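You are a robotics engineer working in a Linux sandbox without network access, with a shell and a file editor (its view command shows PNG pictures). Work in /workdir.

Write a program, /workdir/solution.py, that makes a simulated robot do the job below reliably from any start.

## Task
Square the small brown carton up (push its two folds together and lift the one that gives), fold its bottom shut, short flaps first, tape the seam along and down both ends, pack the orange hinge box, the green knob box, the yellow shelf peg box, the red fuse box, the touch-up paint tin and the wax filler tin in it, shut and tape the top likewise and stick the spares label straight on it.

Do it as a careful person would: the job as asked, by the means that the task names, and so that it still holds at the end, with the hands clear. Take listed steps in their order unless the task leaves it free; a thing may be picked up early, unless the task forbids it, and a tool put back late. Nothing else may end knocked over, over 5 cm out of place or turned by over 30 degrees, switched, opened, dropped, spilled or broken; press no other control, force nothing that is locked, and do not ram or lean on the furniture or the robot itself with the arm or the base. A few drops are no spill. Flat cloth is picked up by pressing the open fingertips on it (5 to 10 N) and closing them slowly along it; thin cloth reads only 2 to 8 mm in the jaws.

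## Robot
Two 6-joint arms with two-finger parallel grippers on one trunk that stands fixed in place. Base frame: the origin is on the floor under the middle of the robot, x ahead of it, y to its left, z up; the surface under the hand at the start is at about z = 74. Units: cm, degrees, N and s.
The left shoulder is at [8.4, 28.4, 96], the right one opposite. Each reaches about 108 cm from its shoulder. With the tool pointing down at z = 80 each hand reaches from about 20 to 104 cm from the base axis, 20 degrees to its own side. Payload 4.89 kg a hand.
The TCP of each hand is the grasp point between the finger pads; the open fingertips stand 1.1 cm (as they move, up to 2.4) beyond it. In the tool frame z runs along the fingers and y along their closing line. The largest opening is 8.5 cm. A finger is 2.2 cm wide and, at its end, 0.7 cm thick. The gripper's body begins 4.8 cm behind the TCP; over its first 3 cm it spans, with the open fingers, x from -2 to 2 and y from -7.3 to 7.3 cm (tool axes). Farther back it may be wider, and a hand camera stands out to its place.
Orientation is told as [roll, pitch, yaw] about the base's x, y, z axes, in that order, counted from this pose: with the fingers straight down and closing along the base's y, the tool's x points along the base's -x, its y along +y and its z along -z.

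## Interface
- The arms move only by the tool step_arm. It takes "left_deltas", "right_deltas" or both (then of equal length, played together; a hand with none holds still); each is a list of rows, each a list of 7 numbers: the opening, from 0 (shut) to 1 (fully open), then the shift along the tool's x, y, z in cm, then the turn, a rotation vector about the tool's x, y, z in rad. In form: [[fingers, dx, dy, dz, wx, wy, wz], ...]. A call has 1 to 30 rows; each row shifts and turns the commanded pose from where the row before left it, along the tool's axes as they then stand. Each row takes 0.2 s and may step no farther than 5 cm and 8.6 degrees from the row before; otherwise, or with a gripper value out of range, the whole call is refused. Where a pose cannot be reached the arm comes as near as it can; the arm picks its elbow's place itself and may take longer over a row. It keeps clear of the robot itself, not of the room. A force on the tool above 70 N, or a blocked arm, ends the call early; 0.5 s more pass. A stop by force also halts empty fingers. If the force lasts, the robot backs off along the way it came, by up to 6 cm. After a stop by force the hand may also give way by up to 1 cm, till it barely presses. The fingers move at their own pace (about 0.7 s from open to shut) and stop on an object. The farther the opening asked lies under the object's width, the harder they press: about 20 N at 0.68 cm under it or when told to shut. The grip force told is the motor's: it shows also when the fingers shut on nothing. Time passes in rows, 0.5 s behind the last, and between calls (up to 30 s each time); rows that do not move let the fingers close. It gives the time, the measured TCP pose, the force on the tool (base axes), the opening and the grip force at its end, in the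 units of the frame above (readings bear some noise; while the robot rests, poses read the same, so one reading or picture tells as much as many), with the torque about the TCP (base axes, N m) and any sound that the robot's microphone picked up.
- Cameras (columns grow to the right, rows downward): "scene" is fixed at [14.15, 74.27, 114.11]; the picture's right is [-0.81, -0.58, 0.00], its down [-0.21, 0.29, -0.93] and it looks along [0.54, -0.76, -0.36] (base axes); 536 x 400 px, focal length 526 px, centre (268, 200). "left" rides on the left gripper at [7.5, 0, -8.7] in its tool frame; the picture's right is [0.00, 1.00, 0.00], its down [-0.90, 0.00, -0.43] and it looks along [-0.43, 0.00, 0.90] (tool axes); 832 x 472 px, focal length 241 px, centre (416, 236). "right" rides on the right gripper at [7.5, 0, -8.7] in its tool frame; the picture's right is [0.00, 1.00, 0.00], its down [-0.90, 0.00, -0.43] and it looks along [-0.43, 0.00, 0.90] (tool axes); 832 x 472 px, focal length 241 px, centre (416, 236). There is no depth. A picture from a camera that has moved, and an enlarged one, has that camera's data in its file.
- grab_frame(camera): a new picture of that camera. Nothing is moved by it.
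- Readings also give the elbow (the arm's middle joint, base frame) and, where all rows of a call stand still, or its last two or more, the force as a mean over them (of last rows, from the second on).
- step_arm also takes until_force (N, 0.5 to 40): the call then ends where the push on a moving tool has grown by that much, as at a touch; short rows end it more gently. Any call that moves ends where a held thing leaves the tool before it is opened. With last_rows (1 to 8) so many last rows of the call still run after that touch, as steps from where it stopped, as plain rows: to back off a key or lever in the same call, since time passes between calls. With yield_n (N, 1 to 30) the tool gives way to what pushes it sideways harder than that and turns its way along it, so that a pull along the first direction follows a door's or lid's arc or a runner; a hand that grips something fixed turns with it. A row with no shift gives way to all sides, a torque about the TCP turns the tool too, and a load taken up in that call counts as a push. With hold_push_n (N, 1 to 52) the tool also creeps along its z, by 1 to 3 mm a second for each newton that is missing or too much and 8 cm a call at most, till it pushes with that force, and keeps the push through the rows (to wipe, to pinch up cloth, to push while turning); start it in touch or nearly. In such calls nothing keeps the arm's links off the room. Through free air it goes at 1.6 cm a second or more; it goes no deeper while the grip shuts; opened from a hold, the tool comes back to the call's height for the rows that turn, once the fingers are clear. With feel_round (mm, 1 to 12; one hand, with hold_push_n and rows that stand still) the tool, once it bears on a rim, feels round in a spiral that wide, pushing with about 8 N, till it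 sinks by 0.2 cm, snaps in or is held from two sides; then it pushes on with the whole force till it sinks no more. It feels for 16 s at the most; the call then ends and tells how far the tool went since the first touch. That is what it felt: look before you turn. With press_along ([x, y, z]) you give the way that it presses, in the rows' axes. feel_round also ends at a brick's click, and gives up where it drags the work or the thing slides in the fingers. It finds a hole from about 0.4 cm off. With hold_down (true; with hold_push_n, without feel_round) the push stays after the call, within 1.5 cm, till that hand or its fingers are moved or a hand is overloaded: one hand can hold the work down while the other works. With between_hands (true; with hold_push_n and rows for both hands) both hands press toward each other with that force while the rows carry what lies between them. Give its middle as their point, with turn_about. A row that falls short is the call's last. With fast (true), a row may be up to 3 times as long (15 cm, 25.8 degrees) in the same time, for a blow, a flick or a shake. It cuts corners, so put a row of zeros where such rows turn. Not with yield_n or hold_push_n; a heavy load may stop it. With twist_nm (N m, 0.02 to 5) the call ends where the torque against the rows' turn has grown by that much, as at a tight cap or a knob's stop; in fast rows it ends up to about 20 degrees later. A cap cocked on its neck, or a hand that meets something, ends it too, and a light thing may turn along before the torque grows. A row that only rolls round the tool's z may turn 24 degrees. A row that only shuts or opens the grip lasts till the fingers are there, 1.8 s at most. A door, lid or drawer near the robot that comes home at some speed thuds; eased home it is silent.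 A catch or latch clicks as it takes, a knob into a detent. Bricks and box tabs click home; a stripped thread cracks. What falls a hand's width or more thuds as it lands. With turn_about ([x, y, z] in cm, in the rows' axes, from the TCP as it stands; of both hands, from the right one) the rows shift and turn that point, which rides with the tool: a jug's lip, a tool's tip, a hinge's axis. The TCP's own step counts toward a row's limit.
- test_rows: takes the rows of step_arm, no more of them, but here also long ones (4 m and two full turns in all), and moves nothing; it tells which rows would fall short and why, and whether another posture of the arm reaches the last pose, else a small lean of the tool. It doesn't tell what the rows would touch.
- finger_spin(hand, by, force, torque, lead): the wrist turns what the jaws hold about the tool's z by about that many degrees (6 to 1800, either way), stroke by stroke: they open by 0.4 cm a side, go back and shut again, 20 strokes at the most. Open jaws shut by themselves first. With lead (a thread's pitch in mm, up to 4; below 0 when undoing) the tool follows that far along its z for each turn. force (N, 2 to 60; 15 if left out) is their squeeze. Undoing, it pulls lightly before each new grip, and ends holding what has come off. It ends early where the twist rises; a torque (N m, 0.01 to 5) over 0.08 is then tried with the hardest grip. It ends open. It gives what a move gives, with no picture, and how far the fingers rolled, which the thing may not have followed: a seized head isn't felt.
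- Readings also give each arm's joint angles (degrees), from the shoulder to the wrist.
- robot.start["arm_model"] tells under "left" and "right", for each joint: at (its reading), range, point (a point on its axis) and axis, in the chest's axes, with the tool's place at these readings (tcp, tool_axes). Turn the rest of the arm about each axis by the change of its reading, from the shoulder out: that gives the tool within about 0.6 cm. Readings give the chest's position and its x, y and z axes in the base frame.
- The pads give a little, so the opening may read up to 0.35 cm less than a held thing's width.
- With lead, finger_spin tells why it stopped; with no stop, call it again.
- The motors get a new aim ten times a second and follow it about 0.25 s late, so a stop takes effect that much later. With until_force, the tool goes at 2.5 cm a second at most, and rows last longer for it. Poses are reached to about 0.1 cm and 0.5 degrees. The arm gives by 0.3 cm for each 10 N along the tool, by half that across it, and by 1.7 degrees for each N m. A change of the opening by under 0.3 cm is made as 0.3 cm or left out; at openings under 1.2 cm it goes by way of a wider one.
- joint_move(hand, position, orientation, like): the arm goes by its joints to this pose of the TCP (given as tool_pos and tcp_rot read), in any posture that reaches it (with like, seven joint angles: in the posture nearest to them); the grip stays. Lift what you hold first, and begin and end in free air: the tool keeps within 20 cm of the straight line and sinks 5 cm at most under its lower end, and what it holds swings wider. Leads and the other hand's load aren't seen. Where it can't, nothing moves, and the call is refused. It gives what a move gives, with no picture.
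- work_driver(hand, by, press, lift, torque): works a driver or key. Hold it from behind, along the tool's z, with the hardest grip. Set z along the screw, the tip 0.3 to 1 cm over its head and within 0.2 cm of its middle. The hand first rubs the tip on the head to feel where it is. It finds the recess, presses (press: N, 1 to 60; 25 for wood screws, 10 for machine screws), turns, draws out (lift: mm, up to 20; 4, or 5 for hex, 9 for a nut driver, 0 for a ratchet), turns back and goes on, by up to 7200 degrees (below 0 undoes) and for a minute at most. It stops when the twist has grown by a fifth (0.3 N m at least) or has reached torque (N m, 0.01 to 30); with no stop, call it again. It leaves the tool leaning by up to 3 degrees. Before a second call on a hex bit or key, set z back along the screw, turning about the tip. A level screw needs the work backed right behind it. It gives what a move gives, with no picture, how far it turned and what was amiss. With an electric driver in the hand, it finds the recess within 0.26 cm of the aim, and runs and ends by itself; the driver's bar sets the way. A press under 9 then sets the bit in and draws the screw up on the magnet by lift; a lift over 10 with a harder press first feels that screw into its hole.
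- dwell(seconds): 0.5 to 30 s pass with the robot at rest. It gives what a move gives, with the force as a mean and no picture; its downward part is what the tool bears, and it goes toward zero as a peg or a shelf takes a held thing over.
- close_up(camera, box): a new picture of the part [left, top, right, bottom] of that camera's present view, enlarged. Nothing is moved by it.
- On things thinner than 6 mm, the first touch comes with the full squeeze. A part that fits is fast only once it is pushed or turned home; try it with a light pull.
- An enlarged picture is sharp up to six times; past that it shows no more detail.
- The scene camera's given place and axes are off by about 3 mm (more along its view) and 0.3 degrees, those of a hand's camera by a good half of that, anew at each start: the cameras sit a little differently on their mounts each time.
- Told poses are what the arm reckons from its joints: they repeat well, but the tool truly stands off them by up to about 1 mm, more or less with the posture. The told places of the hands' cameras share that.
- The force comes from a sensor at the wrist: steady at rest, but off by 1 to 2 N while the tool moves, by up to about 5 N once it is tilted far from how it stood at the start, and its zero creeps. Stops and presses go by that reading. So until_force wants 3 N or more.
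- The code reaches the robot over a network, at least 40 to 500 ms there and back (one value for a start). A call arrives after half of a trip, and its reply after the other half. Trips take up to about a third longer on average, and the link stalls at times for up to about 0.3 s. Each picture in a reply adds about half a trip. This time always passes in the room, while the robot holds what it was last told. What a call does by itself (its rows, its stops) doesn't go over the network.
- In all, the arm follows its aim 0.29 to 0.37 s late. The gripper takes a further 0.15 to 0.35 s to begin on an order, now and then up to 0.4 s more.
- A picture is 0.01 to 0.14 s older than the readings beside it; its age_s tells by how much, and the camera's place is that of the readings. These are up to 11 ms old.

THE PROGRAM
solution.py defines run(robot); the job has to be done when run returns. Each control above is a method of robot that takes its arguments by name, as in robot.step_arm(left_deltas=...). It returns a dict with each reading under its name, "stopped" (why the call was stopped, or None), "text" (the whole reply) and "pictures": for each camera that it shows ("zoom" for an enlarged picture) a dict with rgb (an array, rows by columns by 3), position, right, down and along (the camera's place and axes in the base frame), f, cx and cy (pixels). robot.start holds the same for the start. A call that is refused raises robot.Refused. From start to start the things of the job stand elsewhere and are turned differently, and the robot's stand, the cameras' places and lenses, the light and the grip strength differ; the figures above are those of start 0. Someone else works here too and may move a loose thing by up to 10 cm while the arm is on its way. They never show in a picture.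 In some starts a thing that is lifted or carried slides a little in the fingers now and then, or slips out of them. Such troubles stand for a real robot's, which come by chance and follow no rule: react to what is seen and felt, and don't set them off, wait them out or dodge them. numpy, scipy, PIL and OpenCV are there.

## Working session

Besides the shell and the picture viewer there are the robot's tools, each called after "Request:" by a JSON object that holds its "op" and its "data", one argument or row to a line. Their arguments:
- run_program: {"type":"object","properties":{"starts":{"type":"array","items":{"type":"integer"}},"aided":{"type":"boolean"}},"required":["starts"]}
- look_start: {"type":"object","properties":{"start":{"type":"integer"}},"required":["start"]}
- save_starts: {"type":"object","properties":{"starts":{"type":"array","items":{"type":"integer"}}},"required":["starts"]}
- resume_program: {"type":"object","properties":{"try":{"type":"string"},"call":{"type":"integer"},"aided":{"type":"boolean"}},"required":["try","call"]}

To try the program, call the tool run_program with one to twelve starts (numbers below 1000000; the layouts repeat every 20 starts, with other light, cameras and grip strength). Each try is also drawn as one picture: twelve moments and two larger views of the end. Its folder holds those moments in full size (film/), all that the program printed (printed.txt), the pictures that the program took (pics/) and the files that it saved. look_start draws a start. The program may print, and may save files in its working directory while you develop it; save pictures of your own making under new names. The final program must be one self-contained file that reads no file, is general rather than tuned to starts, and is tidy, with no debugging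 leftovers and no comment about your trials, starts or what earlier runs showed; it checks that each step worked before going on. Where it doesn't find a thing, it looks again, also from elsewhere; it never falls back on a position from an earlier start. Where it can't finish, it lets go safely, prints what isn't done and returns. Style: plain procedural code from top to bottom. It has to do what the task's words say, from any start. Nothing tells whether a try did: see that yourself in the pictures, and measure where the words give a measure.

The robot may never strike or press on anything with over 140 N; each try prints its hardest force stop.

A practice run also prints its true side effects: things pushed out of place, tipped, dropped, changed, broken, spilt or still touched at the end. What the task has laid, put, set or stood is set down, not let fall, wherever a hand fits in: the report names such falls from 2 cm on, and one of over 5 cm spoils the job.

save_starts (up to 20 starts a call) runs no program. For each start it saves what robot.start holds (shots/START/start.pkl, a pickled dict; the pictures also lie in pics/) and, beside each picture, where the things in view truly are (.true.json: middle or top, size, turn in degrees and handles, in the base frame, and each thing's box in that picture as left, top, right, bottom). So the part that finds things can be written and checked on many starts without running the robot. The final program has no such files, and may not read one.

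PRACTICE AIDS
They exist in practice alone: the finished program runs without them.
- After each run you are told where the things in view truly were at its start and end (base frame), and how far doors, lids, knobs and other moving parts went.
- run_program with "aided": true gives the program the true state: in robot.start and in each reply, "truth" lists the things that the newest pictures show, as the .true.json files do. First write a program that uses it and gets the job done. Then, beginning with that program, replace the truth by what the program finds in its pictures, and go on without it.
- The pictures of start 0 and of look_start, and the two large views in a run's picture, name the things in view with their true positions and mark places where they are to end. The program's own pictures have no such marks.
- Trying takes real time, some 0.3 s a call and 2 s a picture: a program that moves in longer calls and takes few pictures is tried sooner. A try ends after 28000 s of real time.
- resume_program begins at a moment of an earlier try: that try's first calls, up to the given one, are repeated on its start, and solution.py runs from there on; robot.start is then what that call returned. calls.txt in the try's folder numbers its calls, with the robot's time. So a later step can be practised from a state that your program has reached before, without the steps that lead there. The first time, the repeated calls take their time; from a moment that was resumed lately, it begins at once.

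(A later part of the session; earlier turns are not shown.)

```bash
cd /workdir && wc -l src/*.py *.py
```

```text
   177 src/a_core.py
   302 src/b_see.py
   276 src/c_square.py
   271 src/d_close.py
   226 src/e_pack.py
    24 src/z_run.py
    35 col.py
    37 d1.py
     6 dbg.py
    67 dev.py
    33 e1.py
    21 e10.py
    26 e11.py
    12 e12.py
    13 e13.py
    12 e14.py
    33 e2.py
    17 e3.py
    14 e4.py
    15 e5.py
    12 e6.py
    18 e7.py
    28 e8.py
    22 e9.py
    35 glib.py
    22 hooks.py
    43 kin.py
    14 mk.py
    11 mont.py
     8 off.py
    13 plan_test.py
    19 reach.py
    17 reach2.py
    15 rect.py
  1148 solution.py
    76 sq.py
    11 summ.py
    16 tmp_exp.py
    17 tops.py
     7 truth.py
     8 vd.py
    26 vt.py
    93 xlib.py
  3296 total
```

```bash
cd /workdir && cat src/a_core.py src/b_see.py
```

```text
"""Set up a flat carton, close and tape its bottom, pack it, close and tape its top and label it.

Lengths are in cm, angles in degrees. A pose is (position, 3x3 orientation) in the base frame.
A place is (x, y, heading). In the carton's own frame, y runs along the seam and x across it.
"""
import cv2
import numpy as np
from scipy.spatial.transform import Rotation

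X, Y, Z = np.eye(3)
DOWN = np.diag([-1.0, 1.0, -1.0])      # fingers down, closing along y, camera toward the robot
HANDS = ("left", "right")
SIDE = {"left": 1, "right": -1}
TABLE = 74.0

S = {}                                 # the robot, its last reply, the commanded poses, what was found


class Failed(Exception):
    """A step that could not be made to work."""


# ---------------------------------------------------------------- geometry

def vec(*a):
    return np.array(a, float)


def unit(v):
    return np.asarray(v, float) / np.linalg.norm(v)


def rot(axis, angle):
    return Rotation.from_rotvec(unit(axis) * np.radians(angle)).as_matrix()


def sin(angle):
    return np.sin(np.radians(angle))


def cos(angle):
    return np.cos(np.radians(angle))


def wrap(angle, period=360):
    return (angle + period / 2) % period - period / 2


def world(place, points):
    """Points given in the frame of a place on the table (z above the table), in the base frame."""
    return np.asarray(points, float) @ rot(Z, place[2]).T + vec(place[0], place[1], TABLE)


def block(xs, ys, zs):
    return np.array([(x, y, z) for x in xs for y in ys for z in zs], float)


def drum(x, y, radius, zs):
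    return np.array([(x + radius * cos(a), y + radius * sin(a), z) for a in range(0, 360, 12) for z in zs])


def leaning(out, lean, up=Z):
    """Fingers along -up, the hand leaning toward `out`, the camera on that side."""
    z = -(up * cos(lean) + out * sin(lean))
    x = unit(out - z * (z @ out))
    return np.column_stack([x, np.cross(z, x), z])


def moved(pose, shift):
    return pose[0] + shift, pose[1]


def between(a, b, n):
    turn = Rotation.from_matrix(a[1].T @ b[1]).as_rotvec()
    return [(a[0] + (b[0] - a[0]) * k / n, a[1] @ Rotation.from_rotvec(turn * k / n).as_matrix())
            for k in range(1, n + 1)]


def steps(a, b, length, angle):
    turn = np.degrees(Rotation.from_matrix(a[1].T @ b[1]).magnitude())
    return max(1, int(np.ceil(max(np.linalg.norm(b[0] - a[0]) / length, turn / angle) - 1e-6)))


# ---------------------------------------------------------------- motion

def measured(hand):
    reply = S["reply"]
    turn = Rotation.from_euler("xyz", reply[hand + "_tcp_rot"], degrees=True).as_matrix()
    return np.array(reply[hand + "_tool_pos"], float), turn @ DOWN


def width(hand):
    return S["reply"][hand + "_width"]


def tare(*hands):
    for hand in hands:
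        S["zero", hand] = np.array(S["reply"][hand + "_force"], float)


def force(hand):
    return np.array(S["reply"][hand + "_force"], float) - S["zero", hand]


def begin(robot):
    S.clear()
    S.update(robot=robot, reply=robot.start)
    for hand in HANDS:
        S[hand] = measured(hand)
        S["opening", hand] = min(8.5, width(hand))
    tare(*HANDS)


def play(left=None, right=None, **options):
    """Take the hands through lists of poses, together. Tells why the robot stopped, if it did."""
    paths = {hand: list(path) for hand, path in zip(HANDS, (left, right)) if path is not None}
    fine = {hand: [] for hand in paths}
    for i in range(max(map(len, paths.values()))):
        legs = {hand: (fine[hand][-1] if i else S[hand], path[min(i, len(path) - 1)]) for hand, path in paths.items()}
        n = max(steps(a, b, 4.8, 8.4) for a, b in legs.values())
        for hand, (a, b) in legs.items():
            fine[hand] += between(a, b, n)
    for first in range(0, len(fine[hand]), 30):
        rows = {}
        for hand, path in fine.items():
            rows[hand + "_deltas"] = []
            for p, R in path[first:first + 30]:
                p0, R0 = S[hand]
                row = np.r_[S["opening", hand] / 8.5, R0.T @ (p - p0), Rotation.from_matrix(R0.T @ R).as_rotvec()]
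                rows[hand + "_deltas"].append(row.tolist())
                S[hand] = p, R
        S["reply"] = S["robot"].step_arm(**rows, **options)
        if S["reply"]["stopped"]:
            for hand in HANDS:
                S[hand] = measured(hand)
            return S["reply"]["stopped"]
    return None


def go(left=None, right=None, speed=4.0, turn=8.0, **options):
    """Straight moves to poses, at so many cm and degrees a row."""
    goals = {hand: pose for hand, pose in zip(HANDS, (left, right)) if pose is not None}
    n = max(steps(S[hand], pose, speed, turn) for hand, pose in goals.items())
    return play(**{hand: between(S[hand], pose, n) for hand, pose in goals.items()}, **options)


def travel(left=None, right=None, speed=4.0, turn=8.0):
    """Straight moves that have to arrive. What the hands miss by is made good by their next move."""
    goals = {hand: pose for hand, pose in zip(HANDS, (left, right)) if pose is not None}
    for attempt in range(3):
        stop = go(**goals, speed=speed, turn=turn)
        for hand in goals:
            if steps(S[hand], measured(hand), 0.25, 0.7) > 1:
                S[hand] = measured(hand)
        if not stop and all(np.linalg.norm(S[hand][0] - pose[0]) < 0.8 for hand, pose in goals.items()):
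            return
        if stop and "left the tool" not in stop:
            break
    raise Failed(f"a hand did not get to its place ({stop or 'out of reach'})")


def set_opening(**openings):
    """The openings, in cm, that the next rows ask for."""
    for hand, opening in openings.items():
        S["opening", hand] = float(np.clip(opening, 0, 8.5))


def grip(hand, opening):
    set_opening(**{hand: opening})
    return play(**{hand: [S[hand]]})


def raise_hands(z, hands=HANDS):
    goals = {hand: moved(S[hand], Z * (z - S[hand][0][2])) for hand in hands if S[hand][0][2] < z - 0.1}
    if goals:
        travel(**goals)


# ---------------------------------------------------------------- pictures

CAMERA = vec(7.5, 0, -8.7)             # in the tool frame
CAMERA_AXES = np.column_stack([vec(0, 1, 0), vec(-0.9024, 0, -0.431), vec(-0.431, 0, 0.9024)])
FINGER_ROW = 268                       # below this row the fingers come into the picture

# Colours as ranges of hue (degrees) and saturation in the plane of log(red / green), log(blue / green).
TABLE_COLOUR = vec(-0.15, 0.11)
CARD = (-75, -44, 0.2, 0.55)
TAPE = (-70, -44, 0.55, 0.95)
BLUE = (120, 160, 0.36, 2)

# Things to pack: length, width and height, whether round, and colour.
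ITEMS = {
    "orange hinge box": ((8.5, 5.0, 3.6), False, (-66, -38, 0.72, 3)),
    "green knob box": ((7.0, 3.6, 3.6), False, (-160, -120, 0.35, 3)),
    "yellow shelf peg box": ((5.5, 4.0, 2.6), False, (-95, -70, 0.6, 3)),
    "red fuse box": ((5.0, 3.0, 2.8), False, (-22, 12, 0.4, 3)),
    "touch-up paint tin": ((4.6, 4.6, 4.0), True, (115, 165, 0.28, 2)),
    "wax filler tin": ((5.0, 5.0, 2.4), True, (-52, -25, 0.3, 0.75)),
}


def project(picture, points):
    d = np.asarray(points, float) - picture["position"]
    depth = np.maximum(d @ picture["along"], 1e-3)
    return np.stack([picture["cx"] + picture["f"] * (d @ picture["right"]) / depth,
                     picture["cy"] + picture["f"] * (d @ picture["down"]) / depth], -1)


def sample(image, pixels):
    pixels = np.clip(pixels - 0.5, -1e4, 1e4).astype(np.float32)
    return cv2.remap(image, pixels[..., 0], pixels[..., 1], cv2.INTER_LINEAR, borderValue=0)


def develop(picture, hand, opening):
    """Adds the colours relative to the table, and which pixels the gripper leaves free."""
    light = np.log(cv2.GaussianBlur(picture["rgb"].astype(np.float32), (0, 0), 0.8) + 4)
    colour = np.dstack([light[..., 0] - light[..., 1], light[..., 2] - light[..., 1], light[..., 1]])
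    rows, columns = np.indices(colour.shape[:2])
    across, down = (columns - picture["cx"]) / picture["f"], (rows - picture["cy"]) / picture["f"]
    picture["free"] = ((down < (FINGER_ROW - 236) / 241) | (down < 0.58) & (np.abs(across) < 0.041 * opening - 0.03))
    if ("table colour", hand) not in S:
        pixels = project(picture, block(np.arange(62, 92), np.arange(-45, 55), (TABLE,)))[None]
        seen = sample(colour, pixels)[sample(picture["free"].astype(np.float32), pixels) > 0.99]
        blueness = seen[:, 1] - seen[:, 0]
        S["table colour", hand] = np.median(seen[np.abs(blueness - np.percentile(blueness, 72)) < 0.08], 0)
    red, blue, picture["light"] = np.moveaxis(colour - S["table colour", hand], -1, 0)
    picture["off table"] = np.hypot(red, blue)
    red, blue = red + TABLE_COLOUR[0], blue + TABLE_COLOUR[1]
    picture["hue"], picture["saturation"] = np.degrees(np.arctan2(blue, red)), np.hypot(red, blue)
    return picture


def photo(hand, points=None):
    """A picture from a hand; with points, enlarged to the part that shows them."""
    box = None
    if points is not None:
        p, R = measured(hand)
        right, down, along = (R @ CAMERA_AXES).T
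        view = dict(position=p + R @ CAMERA, right=right, down=down, along=along, f=241.3, cx=416, cy=236)
        pixels = project(view, points)
        low, high = np.maximum(pixels.min(0), 0), np.minimum(pixels.max(0), (832, 472))
        if (high - low).min() > 20:
            box = [int(v) for v in (*low, *high)]
    if box:
        picture = S["robot"].close_up(camera=hand, box=box)["pictures"]["zoom"]
    else:
        picture = S["robot"].grab_frame(camera=hand)["pictures"][hand]
    return develop(dict(picture), hand, width(hand))


def ramp(values, low, high):
    return np.clip((values - low) / (high - low), 0, 1).astype(np.float32)


def like(picture, colour):
    """1 where the picture has that colour, else 0."""
    hue, saturation = picture["hue"], picture["saturation"]
    return (ramp(hue - colour[0], -3, 3) * ramp(colour[1] - hue, -3, 3)
            * ramp(saturation / colour[2], 0.85, 1.15) * ramp(saturation / colour[3], 1.1, 0.9))


def white(picture):
    return ramp(picture["saturation"], 0.2, 0.12) * ramp(picture["light"], 0.05, 0.35)


def not_table(picture):
    return np.maximum(ramp(picture["off table"], 0.06, 0.17), ramp(picture["light"], -0.55, -0.85))


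GRID = 0.25                            # cell of the plans of the table
PLAN_X, PLAN_Y = np.arange(35, 118, GRID), np.arange(-72, 78, GRID)


def plan(picture, image, height):
    """An image drawn on a level plane that high above the table; rows are x, columns y."""
    x, y = np.meshgrid(PLAN_X, PLAN_Y, indexing="ij")
    pixels = project(picture, np.dstack([x, y, np.full_like(x, TABLE + height)]))
    return sample(image * picture["free"].astype(np.float32), pixels)


def cells(points):
    """Base-frame points as (column, row) of a plan."""
    points = np.asarray(points)
    return np.stack([points[..., 1] - PLAN_Y[0], points[..., 0] - PLAN_X[0]], -1) / GRID


def mean_near(layer, radius):
    """The mean of a plan over a disc around each cell."""
    n = 2 * int(radius / GRID) + 1
    disc = cv2.getStructuringElement(cv2.MORPH_ELLIPSE, (n, n)).astype(np.float32)
    return cv2.filter2D(layer, -1, disc / disc.sum(), borderType=cv2.BORDER_CONSTANT)


def peak(layer):
    i, j = np.unravel_index(layer.argmax(), layer.shape)
    return layer[i, j], vec(PLAN_X[i], PLAN_Y[j])


def around(point, radius):
    """A plan of the cells within that radius of a point."""
    return (np.hypot(PLAN_X[:, None] - point[0], PLAN_Y - point[1]) <= radius).astype(np.float32)


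def match(picture, image, corners, headings, guess, where):
    """Where the silhouette of a convex thing best fills an image with nothing around it: (score, place)."""
    height, eye = corners[:, 2].mean(), picture["position"]
    layer = plan(picture, image, height)
    best = (-np.inf, None)
    for heading in headings:
        points = world((*guess[:2], heading), corners)
        shadow = (eye + (points - eye) * ((eye[2] - TABLE - height) / (eye[2] - points[:, 2:])))[:, :2] - guess[:2]
        n = int(np.abs(shadow).max() / GRID) + 5
        inside = np.zeros((2 * n + 1, 2 * n + 1), np.float32)
        cv2.fillConvexPoly(inside, cv2.convexHull(np.int32(np.round(shadow[:, ::-1] / GRID + n))), 1)
        rim = cv2.dilate(inside, cv2.getStructuringElement(cv2.MORPH_ELLIPSE, (9, 9))) - inside
        score, spot = peak(cv2.filter2D(layer, -1, inside / inside.sum() - 0.7 * rim / rim.sum()) * where)
        if score > best[0]:
            best = (score, np.r_[spot, heading])
    return best


def fit(parts, place, reaches=(1.5, 0.8, 0.5, 0.4), turns=True):
    """Moves a place until the outlines of convex parts, (picture, image, corners), lie on the images' edges.

    Returns the place and the share of the visible outline that has an edge under it."""
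    place, share = np.array(place, float), 0.0
    for reach in reaches:
        slopes, misses, weights = [], [], []
        for picture, image, corners in parts:
            points = world(place, corners)
            pixels = project(picture, points)
            scale = picture["f"] / np.linalg.norm(points.mean(0) - picture["position"])
            hull = cv2.convexHull(pixels.astype(np.float32), returnPoints=False)[:, 0]
            spots, normals = [], []
            for i, j in zip(hull, np.roll(hull, -1)):
                n = int(np.linalg.norm(pixels[j] - pixels[i]) / (0.3 * scale) + 0.5)
                if n:
                    along = unit(pixels[j] - pixels[i])
                    spots += [points[i] + (points[j] - points[i]) * (k + 0.5) / n for k in range(n)]
                    normals += [(along[1], -along[0])] * n
            spots, normals = np.array(spots), np.array(normals)
            at = project(picture, spots)
            offsets = np.arange(-reach - 0.3, reach + 0.31, 0.03)
            probes = at[:, None] + normals[:, None] * offsets[None, :, None] * scale
            seen = sample(picture["free"].astype(np.float32), probes).min(1) > 0.99
            sums = np.cumsum(sample(image, probes), 1)
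            drop = (2 * sums[:, 10:-10] - sums[:, :-20] - sums[:, 20:]) / 10
            best = (drop * (1 - 0.25 * (offsets[10:-10] / reach) ** 2)).argmax(1)
            motions = (X, Y, np.cross(Z, spots - vec(place[0], place[1], 0)) * np.radians(1) * turns)
            slope = [((project(picture, spots + 0.01 * m) - at) * normals).sum(1) * 100 / scale for m in motions]
            slopes.append(np.transpose(slope + [np.ones(len(at))])[seen])
            misses.append(offsets[10:-10][best][seen] + 0.015)
            weights.append(ramp(drop[np.arange(len(best)), best], 0.15, 0.45)[seen])
        slopes, misses, weights = map(np.concatenate, (slopes, misses, weights))
        if weights.sum() < 8:
            return place, 0.0
        change = np.zeros(4)              # x, y, heading, and how far blur swells the outline
        for spread in (reach, reach / 2, reach / 4, reach / 4):
            w = weights / (1 + ((misses - slopes @ change) / spread) ** 2) ** 2
            normal = slopes.T @ (slopes * w[:, None]) + np.diag([0.3, 0.3, 0.002, 0.15 * w.sum()])
            change = np.linalg.solve(normal, slopes.T @ (w * misses))
        place += change[:3]
        share = (weights * (np.abs(misses - slopes @ change) < 0.25)).mean()
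    return place, share


def item_corners(name):
    size, is_round, _ = ITEMS[name]
    if is_round:
        return drum(0, 0, size[0] / 2, (0, size[2]))
    return block((-size[0] / 2, size[0] / 2), (-size[1] / 2, size[1] / 2), (0, size[2]))


def see_item(picture, name, where=1.0, exact=False):
    """The place of an item, or None; `where` is a plan of the cells that it may lie in."""
    size, is_round, colour = ITEMS[name]
    solid = not_table(picture)
    if is_round:
        solid = np.maximum(solid, ramp(picture["light"], -0.35, -0.6))
    own = like(picture, colour) * (ramp(picture["light"], -0.2, -0.45) if is_round else 1)
    alone = ramp(mean_near(plan(picture, 1 - solid, size[2] / 2), 7), 0.15, 0.3)
    amount, spot = peak(mean_near(plan(picture, own, size[2]), 2) * alone * where)
    if amount < 0.08:
        return None
    corners = item_corners(name)
    score, place = match(picture, solid, corners, [0] if is_round else range(0, 180, 10), spot, around(spot, 4))
    if score < 0.4:
        return None
    fitted, share = fit([(picture, solid, corners)], place, (0.8, 0.6, 0.5), not is_round)
    return fitted if share > 0.45 else None if exact else place


# The flat carton about its middle: its folds lie at y = +-17.75, its flaps' ends at x = +-12.45.
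FLAT = np.vstack([block((-12.45, 12.45), (17.6,), (0, 0.7)), block((-12.45, 12.45), (-17.4,), (0, 1.1)),
                  block((-5, 5), (17.75, -17.75), (0.35, 0.8))])


def see_flat(pictures):
    cards = [like(picture, CARD) for picture in pictures]
    score, place = max((match(picture, card, FLAT, range(-60, 61, 4), picture["position"], 1.0)
                        for picture, card in zip(pictures, cards)), key=lambda found: found[0])
    if score < 0.45:
        return None
    place, share = fit([(picture, card, FLAT) for picture, card in zip(pictures, cards)], place)
    return place if share > 0.5 else None


# The squared carton: half its outer width and length, and the length of a flap.
WIDE, LONG, FLAP = 7.6, 10.85, 7.4
WALL = 10.1
CARDBOARD = 0.35


def standing(long=90, short=90):
    """The carton on end, its upper long and short flaps folded in by these angles."""
    hinge = S["middle"] + WALL / 2
    x, y = WIDE - CARDBOARD - FLAP * sin(long) + CARDBOARD * cos(long), LONG - FLAP * sin(short)
    return np.vstack([block((-WIDE, WIDE), (-10.4, 10.4), (0.1, hinge)), block((-7.1, 7.1), (-LONG, LONG), (0.4, hinge - 0.2)),
                      block((-x, x), (-10.2, 10.2), (hinge + FLAP * cos(long) + CARDBOARD * sin(long),)),
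                      block((-6.9, 6.9), (-y, y), (hinge - CARDBOARD + FLAP * cos(short),))])


def lying(far, skew=0.0):
    """The carton on its side, open flaps toward the robot, its top that far to the right of its foot."""
    ends = (-WALL / 2 - FLAP, far)
    corners = np.vstack([block(ends, (-10.3, 10.3), (-WIDE, WIDE)), block(ends, (-LONG, LONG), (-7, 7))])
    return corners + np.outer(corners[:, 2], vec(0, -skew / 2 / WIDE, 0)) + Z * WIDE


def see_carton(pictures, shapes, guess):
    """The place of the carton, in one of these shapes, or None."""
    cards = [like(picture, CARD[:3] + TAPE[3:]) for picture in pictures]

    def fits(place):
        return [fit([(p, card, shape) for p, card in zip(pictures, cards)], place, (2.0, 1.0, 0.5, 0.4)) for shape in shapes]

    place, share = max(fits(guess), key=lambda found: found[1])
    if share < 0.65:
        seeds = [match(p, card, shapes[0], guess[2] + np.arange(-45, 46, 9), guess, around(guess, 16))[1]
                 for p, card in zip(pictures, cards)]
        place, share = max([(place, share)] + [found for seed in seeds for found in fits(seed)], key=lambda found: found[1])
    S["share"] = share
    return place if share > 0.45 else None


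# The gun about the middle of its handle, its nose along x.
GUN_ROLL = vec(13.2, 2.6, 0)
GUN_HANDLE = block((-6, 6), (-1, 1), (1.4, 4.4))


def see_gun(picture):
    roll, blue = like(picture, TAPE), like(picture, BLUE)
    amount, spot = peak(mean_near(plan(picture, blue, 5.4), 3) * ramp(mean_near(plan(picture, roll, 5.4), 5.5), 0, 0.45))
    if amount < 0.4:
        return None
    handles = plan(picture, blue, 3.5)
    places = [np.r_[spot - (rot(Z, a) @ GUN_ROLL)[:2], a] for a in range(-90, 90, 2)]
    line = block(np.arange(-5, 6), (-0.4, 0.4), (0,))
    place = max(places, key=lambda p: sample(handles, cells(world(p, line))[None] + 0.5).sum())
    parts = [(picture, like(picture, TAPE[:2] + (0.25, 2)), drum(*GUN_ROLL[:2], 5.5, (0.4, 5.4))), (picture, blue, GUN_HANDLE)]
    place, share = fit(parts, place, (1.2, 0.6, 0.4, 0.4))
    return place if share > 0.45 else None


# The label about its middle, its free end toward -x. Its far end bears a dark band.
LABEL = (10.5, 7.0)
LABEL_BAND = 2.1
DISPENSER = 7.5


def see_label(picture, height=DISPENSER, headings=range(-70, 71, 7), where=1.0):
    paper = block((-LABEL[0] / 2, LABEL[0] / 2 - LABEL_BAND), (-LABEL[1] / 2, LABEL[1] / 2), (height,))
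    bright = white(picture)
    score, place = match(picture, bright, paper, headings, picture["position"], where)
    if score < 0.55:
        return None
    place, share = fit([(picture, bright, paper)], place, (0.8, 0.5, 0.4))
    return place if share > 0.6 else None
```

```bash
cd /workdir && cat src/c_square.py
```

```text
# ---------------------------------------------------------------- the table

def paint(corners, place, margin=0.0):
    """A plan of the footprint of a convex thing."""
    layer = np.zeros((len(PLAN_X), len(PLAN_Y)), np.uint8)
    cv2.fillConvexPoly(layer, cv2.convexHull(np.int32(np.round(cells(world(place, corners))))), 1)
    return (cv2.distanceTransform(1 - layer, cv2.DIST_L2, 5) * GRID <= margin).astype(np.float32)


def room_at(points):
    """How far these points are from anything on the table but the carton."""
    return sample(S["room"], cells(points)[None] + 0.5)[0]


def overview(shift=(0, 0, 0)):
    """A picture of the table from high above with each hand."""
    raise_hands(112)
    set_opening(left=8.5, right=8.5)
    R = rot(Y, -8) @ DOWN
    travel(left=(vec(62, 30, 124) + shift, R), right=(vec(62, -18, 124) + shift, R))
    return [photo(hand) for hand in HANDS]


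def survey():
    """Finds the flat carton, the gun, the label, the table's edge and the free room."""
    for shift in ((0, 0, 0), (4, -8, -6), (-4, 8, 0)):
        left, right = overview(shift)
        S["flat"], S["gun"] = see_flat([left, right]), see_gun(right)
        if S["flat"] is not None and S["gun"] is not None:
            S["label"] = see_label(right, where=(PLAN_Y < S["gun"][1] + 4) * around(S["gun"], 45))
            if S["label"] is not None:
                break
    else:
        raise Failed("the carton, the tape gun or the label was not found")
    bare = np.maximum(*(plan(picture, 1 - not_table(picture), 0) for picture in (left, right)))
    S["edge"] = PLAN_X[np.argmax(bare[:, (PLAN_Y > -40) & (PLAN_Y < 50)].mean(1) > 0.3)]
    free = (mean_near(bare, 0.5) > 0.45) | (paint(FLAT, S["flat"], 0.9) > 0) | (PLAN_X < S["edge"] + 1)[:, None]
    free = cv2.morphologyEx(np.uint8(free), cv2.MORPH_CLOSE, np.ones((5, 5), np.uint8))
    S["room"] = cv2.distanceTransform(free, cv2.DIST_L2, 5) * GRID
    large = cv2.morphologyEx(1 - free, cv2.MORPH_OPEN, cv2.getStructuringElement(cv2.MORPH_ELLIPSE, (53, 53)))
    seen = sum(plan(picture, picture["free"], 0) for picture in (left, right)) > 0
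    S["backdrop"] = cv2.distanceTransform(1 - large * seen, cv2.DIST_L2, 5) * GRID


def work_place():
    """Where the standing carton can be turned round freely and is within easy reach of both hands."""
    x, y = np.meshgrid(PLAN_X, PLAN_Y, indexing="ij")
    cost = (np.hypot(x - max(S["edge"] + 12, 63), 0.7 * (y - max(S["label"][1] + 43, 3)))
            + 6 * np.maximum(15 - S["room"], 0) + 6 * np.maximum(S["edge"] + 10 - x, 0))
    return np.r_[peak(-cost)[1], 0]


# ---------------------------------------------------------------- squaring up

TIP_EDGE = vec(-1.1, 0, 2.2)           # the inner edge of the half-open fingertips, in the tool frame
FOLD = 17.75
FINGER_ROOM = np.vstack([block(np.arange(-3.5, 3.6), (FOLD + 1.5, FOLD + 3, FOLD + 4.3), (0,)),
                         block(np.arange(-5, 5.1), (-FOLD - 1.5, -FOLD - 3.6), (0,))])
FLAT_RIM = np.vstack([block((-12.45, 12.45), np.linspace(-FOLD, FOLD, 19), (0,)),
                      block(np.linspace(-12.45, 12.45, 13), (-FOLD, FOLD), (0,))])


def look_at_flat():
    """Measures the flat carton afresh from just above its folds."""
    raise_hands(100)
    set_opening(left=4.25, right=4.25)
    poses = {hand: (world(S["flat"], (0, 13 * side, 27)), leaning(rot(Z, S["flat"][2]) @ Y * side, 8))
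             for hand, side in SIDE.items()}
    travel(**poses)
    place = see_flat([photo(hand) for hand in HANDS])
    if place is None or np.linalg.norm(place[:2] - S["flat"][:2]) > 2:
        survey()
        return False
    S["flat"] = place
    return True


def roomier_place():
    """The nearest place to which the flat carton can slide so that there is room at both folds."""
    flat = S["flat"]
    start = min(room_at(world(flat, FLAT_RIM)).min(), 0.8)

    def cost(change):
        way = min(room_at(world(flat + change * k, FLAT_RIM)).min() for k in (0.5, 1))
        fingers = room_at(world(flat + change, FINGER_ROOM))
        return (np.hypot(*change[:2]) + 0.2 * abs(change[2]) + 0.3 * max(abs(flat[2] + change[2]) - 20, 0)
                + 15 * max(start - way, 0) + 12 * max(0.5 - fingers.min(), 0) + 30 * (fingers < 0.1).mean()
                + 5 * max(S["edge"] + 9 - flat[0] - change[0], 0))

    changes = block(np.arange(-8, 4.1), np.arange(-5, 5.1, 0.5), flat[2] * vec(0, -0.25, -0.5, -1))
    return flat + min(changes, key=cost)


def slide_flat(goal):
    """Presses on the flat carton with both hands and draws it along."""
    def poses(place, height):
        along = rot(Z, place[2]) @ Y
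        return {hand: (world(place, (0, 11 * side, height + 2.2)), leaning(along * side, 0)) for hand, side in SIDE.items()}

    flat = S["flat"]
    travel(**poses(flat, 2.5))
    tare(*HANDS)
    go(**poses(flat, 0.45), speed=0.5)
    path = [poses(flat + (goal - flat) * k, 0.45) for k in np.linspace(0, 1, 13)[1:]]
    play_both(path)
    travel(**poses(goal, 4), speed=1)
    S["flat"] = goal


def play_both(path, **options):
    return play(**{hand: [poses[hand] for poses in path] for hand in HANDS}, **options)


def squaring_poses(angle, raised, press, floor):
    """Fingertips on the two folds of the carton, opened by `angle`, its left side raised by `raised`."""
    place = S["flat"]
    along = rot(Z, place[2]) @ Y
    hinge = world(place, (0, -3.25, CARDBOARD + floor))
    lean = np.interp(angle, (20, 90), (5, 25))
    left, right = leaning(along, lean), leaning(-along, 5)
    left_tip = (hinge + 21 * (along * cos(raised) + Z * sin(raised)) + left[:, 2] * 1.2
                + along * (CARDBOARD * sin(min(angle, 90)) - press))
    left_tip -= left[:, 2] * min(left_tip[2] - TABLE - floor - 0.1, 0) / left[2, 2]
    left_tip[2] = max(left_tip[2], TABLE + floor + 0.1 + 2.2 * sin(lean))
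    right_tip = (hinge + 14.5 * (Z * sin(angle - raised) - along * cos(angle - raised)) + along * press
                 + right[:, 2] * np.interp(angle, (2, 8, 40, 90), (0, 0.2, 0.4, 0.5)))
    return dict(left=(left_tip - left @ TIP_EDGE, left), right=(right_tip - right @ TIP_EDGE, right))


def push_folds():
    """Pushes the folds together, lifts the right one and bends the creases well past square, so that they stay."""
    beside = squaring_poses(2, 0, -0.9, 0)
    travel(**{hand: moved(pose, Z * 7) for hand, pose in beside.items()})
    if go(**{hand: moved(pose, Z * 0.6) for hand, pose in beside.items()}, until_force=6):
        return
    go(left=moved(beside["left"], -Z * 0.8), speed=0.15, until_force=4)
    floor = float(np.clip(measured("left")[0][2] - beside["left"][0][2] + 0.1, -0.3, 0.3))
    travel(**squaring_poses(2, 0, -0.9, floor))
    tare(*HANDS)
    go(**squaring_poses(2, 0, 0.9, floor), speed=0.3)
    if squeeze(rot(Z, S["flat"][2]) @ Y) < 8:
        return
    opening = np.r_[np.arange(2.5, 8, 0.5), np.arange(8, 20, 1.5), np.arange(20, 135.1, 2.5)]
    play_both([squaring_poses(a, np.interp(a, (45, 90, 120, 150), (0, 20, 40, 62)),
                              np.interp(a, (6, 20, 50), (0.9, 0.15, 0)), floor) for a in opening])
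    back = [squaring_poses(a, np.interp(a, (95, 135), (0, 51)), 0, floor) for a in np.linspace(135, 92, 18)[1:]]
    if play_both(back):
        travel(**back[-1], speed=1.5)


def squeeze(axis):
    """How hard the hands press toward each other; the axis points to the left hand."""
    return (force("left") - force("right")) @ axis / 2


def square_up():
    for attempt in range(7):
        if not look_at_flat():
            continue
        goal = roomier_place()
        if np.abs(goal - S["flat"]).max() > 0.7 and attempt < 3:
            slide_flat(goal)
            continue
        push_folds()
        along = rot(Z, S["flat"][2]) @ Y
        travel(left=moved(S["left"], along + Z * 3), right=moved(S["right"], Z * 3 - along * 2), speed=0.6)
        S["carton"] = np.r_[world(S["flat"], (0, 6.5, 0))[:2], S["flat"][2]]
        if look_at_carton([lying(WALL / 2 + FLAP, skew) for skew in (0, 1.5, 3, 5)], needed=False):
            S["work"] = work_place()
            return
    raise Failed("the carton would not square up")


# ---------------------------------------------------------------- handling the squared carton

def watch_pose(hand, top, shift=0.0):
    out = Y * SIDE[hand]
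    return vec(*S["carton"][:2], TABLE + top + 19 + shift) + out * (14 + shift), leaning(out, 18)


def look_at_carton(shapes, hands=HANDS, needed=True, shift=0):
    """Measures the carton's place afresh. Returns the pictures that showed it."""
    top = max(shape[:, 2].max() for shape in shapes)
    raise_hands(TABLE + top + 6, hands)
    for farther in (0, 5):
        travel(**{hand: watch_pose(hand, min(top, 21), shift + farther) for hand in hands})
        pictures = [photo(hand) for hand in hands]
        place = see_carton(pictures, shapes, S["carton"])
        if place is not None:
            S["carton"] = place
            return pictures
    if needed:
        raise Failed("the carton does not stand as it should")
    return None


def carry(goal, heights, grab, roll=0, across=False):
    """Holds the carton between both hands and sets it down at another place.

    `heights` are those of its middle before and after, `grab` is where the fingertips press, from its middle.
    With roll=1 it turns a quarter round its long axis, its near side up. `across` takes it by its long walls."""
    start = S["carton"]
    heading = wrap(start[2] + 90 * across, 180)
    axis, half = rot(Z, heading) @ Y, WIDE if across else LONG
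    change = goal - start

    def poses(k, lift, gap):
        turn = rot(Z, change[2] * k) @ rot(axis, 90 * roll * k)
        middle = world(start + change * k, (0, 0, lift))
        up, result = turn @ rot(axis, -60 * roll) @ Z, {}
        for hand, side in SIDE.items():
            out = turn @ axis * side
            away = max(0, side * axis[0], side * (rot(Z, change[2]) @ axis)[0])
            R = leaning(out, 30 if roll else 22 - 20 * away, up)
            result[hand] = middle + turn @ rot(Z, heading) @ grab + out * (half + gap) - R @ TIP_EDGE, R
        return result

    set_opening(left=4.6, right=4.6)
    travel(**poses(0, heights[0] + 11, 3))
    if go(**poses(0, heights[0], 3), until_force=6):
        return False
    tare(*HANDS)
    gap = -0.35
    go(**poses(0, heights[0], gap), speed=0.5)
    if squeeze(axis) < 3:
        travel(**poses(0, heights[0], 3))
        return False
    gap -= np.clip((11 - squeeze(axis)) / 30, -0.2, 0.2)
    path = [poses(0, heights[0] + lift, gap) for lift in (0, 0.4, 0.8)]
    for k in np.linspace(0, 1, 19)[1:]:
        lift = (heights[0] * cos(90 * k) + heights[1] * sin(90 * k) + 1.5) if roll else heights[0] + 0.8
        path.append(poses(k, lift, gap))
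    play_both(path)
    go(**poses(1, heights[1] - 0.1, gap), speed=0.4)
    travel(**poses(1, heights[1], 2), speed=0.6)
    travel(**poses(1, heights[1] + 11, 3))
    S["carton"] = np.r_[goal[:2], wrap(goal[2], 180)]
    return True


def quarter_turn(shapes, heights, grab):
    """Rolls the carton onto its next side, at the work place."""
    for attempt in range(3):
        if carry(S["work"], heights, grab, roll=1):
            return
        look_at_carton(shapes)
    raise Failed("the carton could not be turned")


OPEN_MIDDLE = WALL / 2 + FLAP          # height of the middle when the carton stands on its open flaps
SHUT_MIDDLE = WALL / 2 + CARDBOARD


def stand_bottom_up():
    quarter_turn([lying(OPEN_MIDDLE, skew) for skew in (0, 1.5, 3, 5)], (WIDE, OPEN_MIDDLE), vec(0, 0, 2))
    S["middle"] = OPEN_MIDDLE


def turn_upright():
    quarter_turn([standing()], (OPEN_MIDDLE, WIDE), vec(-1, 0, 1))
    shapes = [lying(SHUT_MIDDLE)]
    look_at_carton(shapes)
    quarter_turn(shapes, (WIDE, SHUT_MIDDLE), vec(-2, 0, 1))
    S["middle"] = SHUT_MIDDLE


def swing(angle, across=False):
    """Turns the standing carton about the vertical and brings it back to the work place."""
    for attempt in range(3):
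        goal = np.r_[S["work"][:2], S["carton"][2] + wrap(angle - S["carton"][2], 180)]
        if carry(goal, (S["middle"],) * 2, vec(0, 0, 2.2), across=across):
            return
        look_at_carton([standing()])
    raise Failed("the carton could not be turned round")
```

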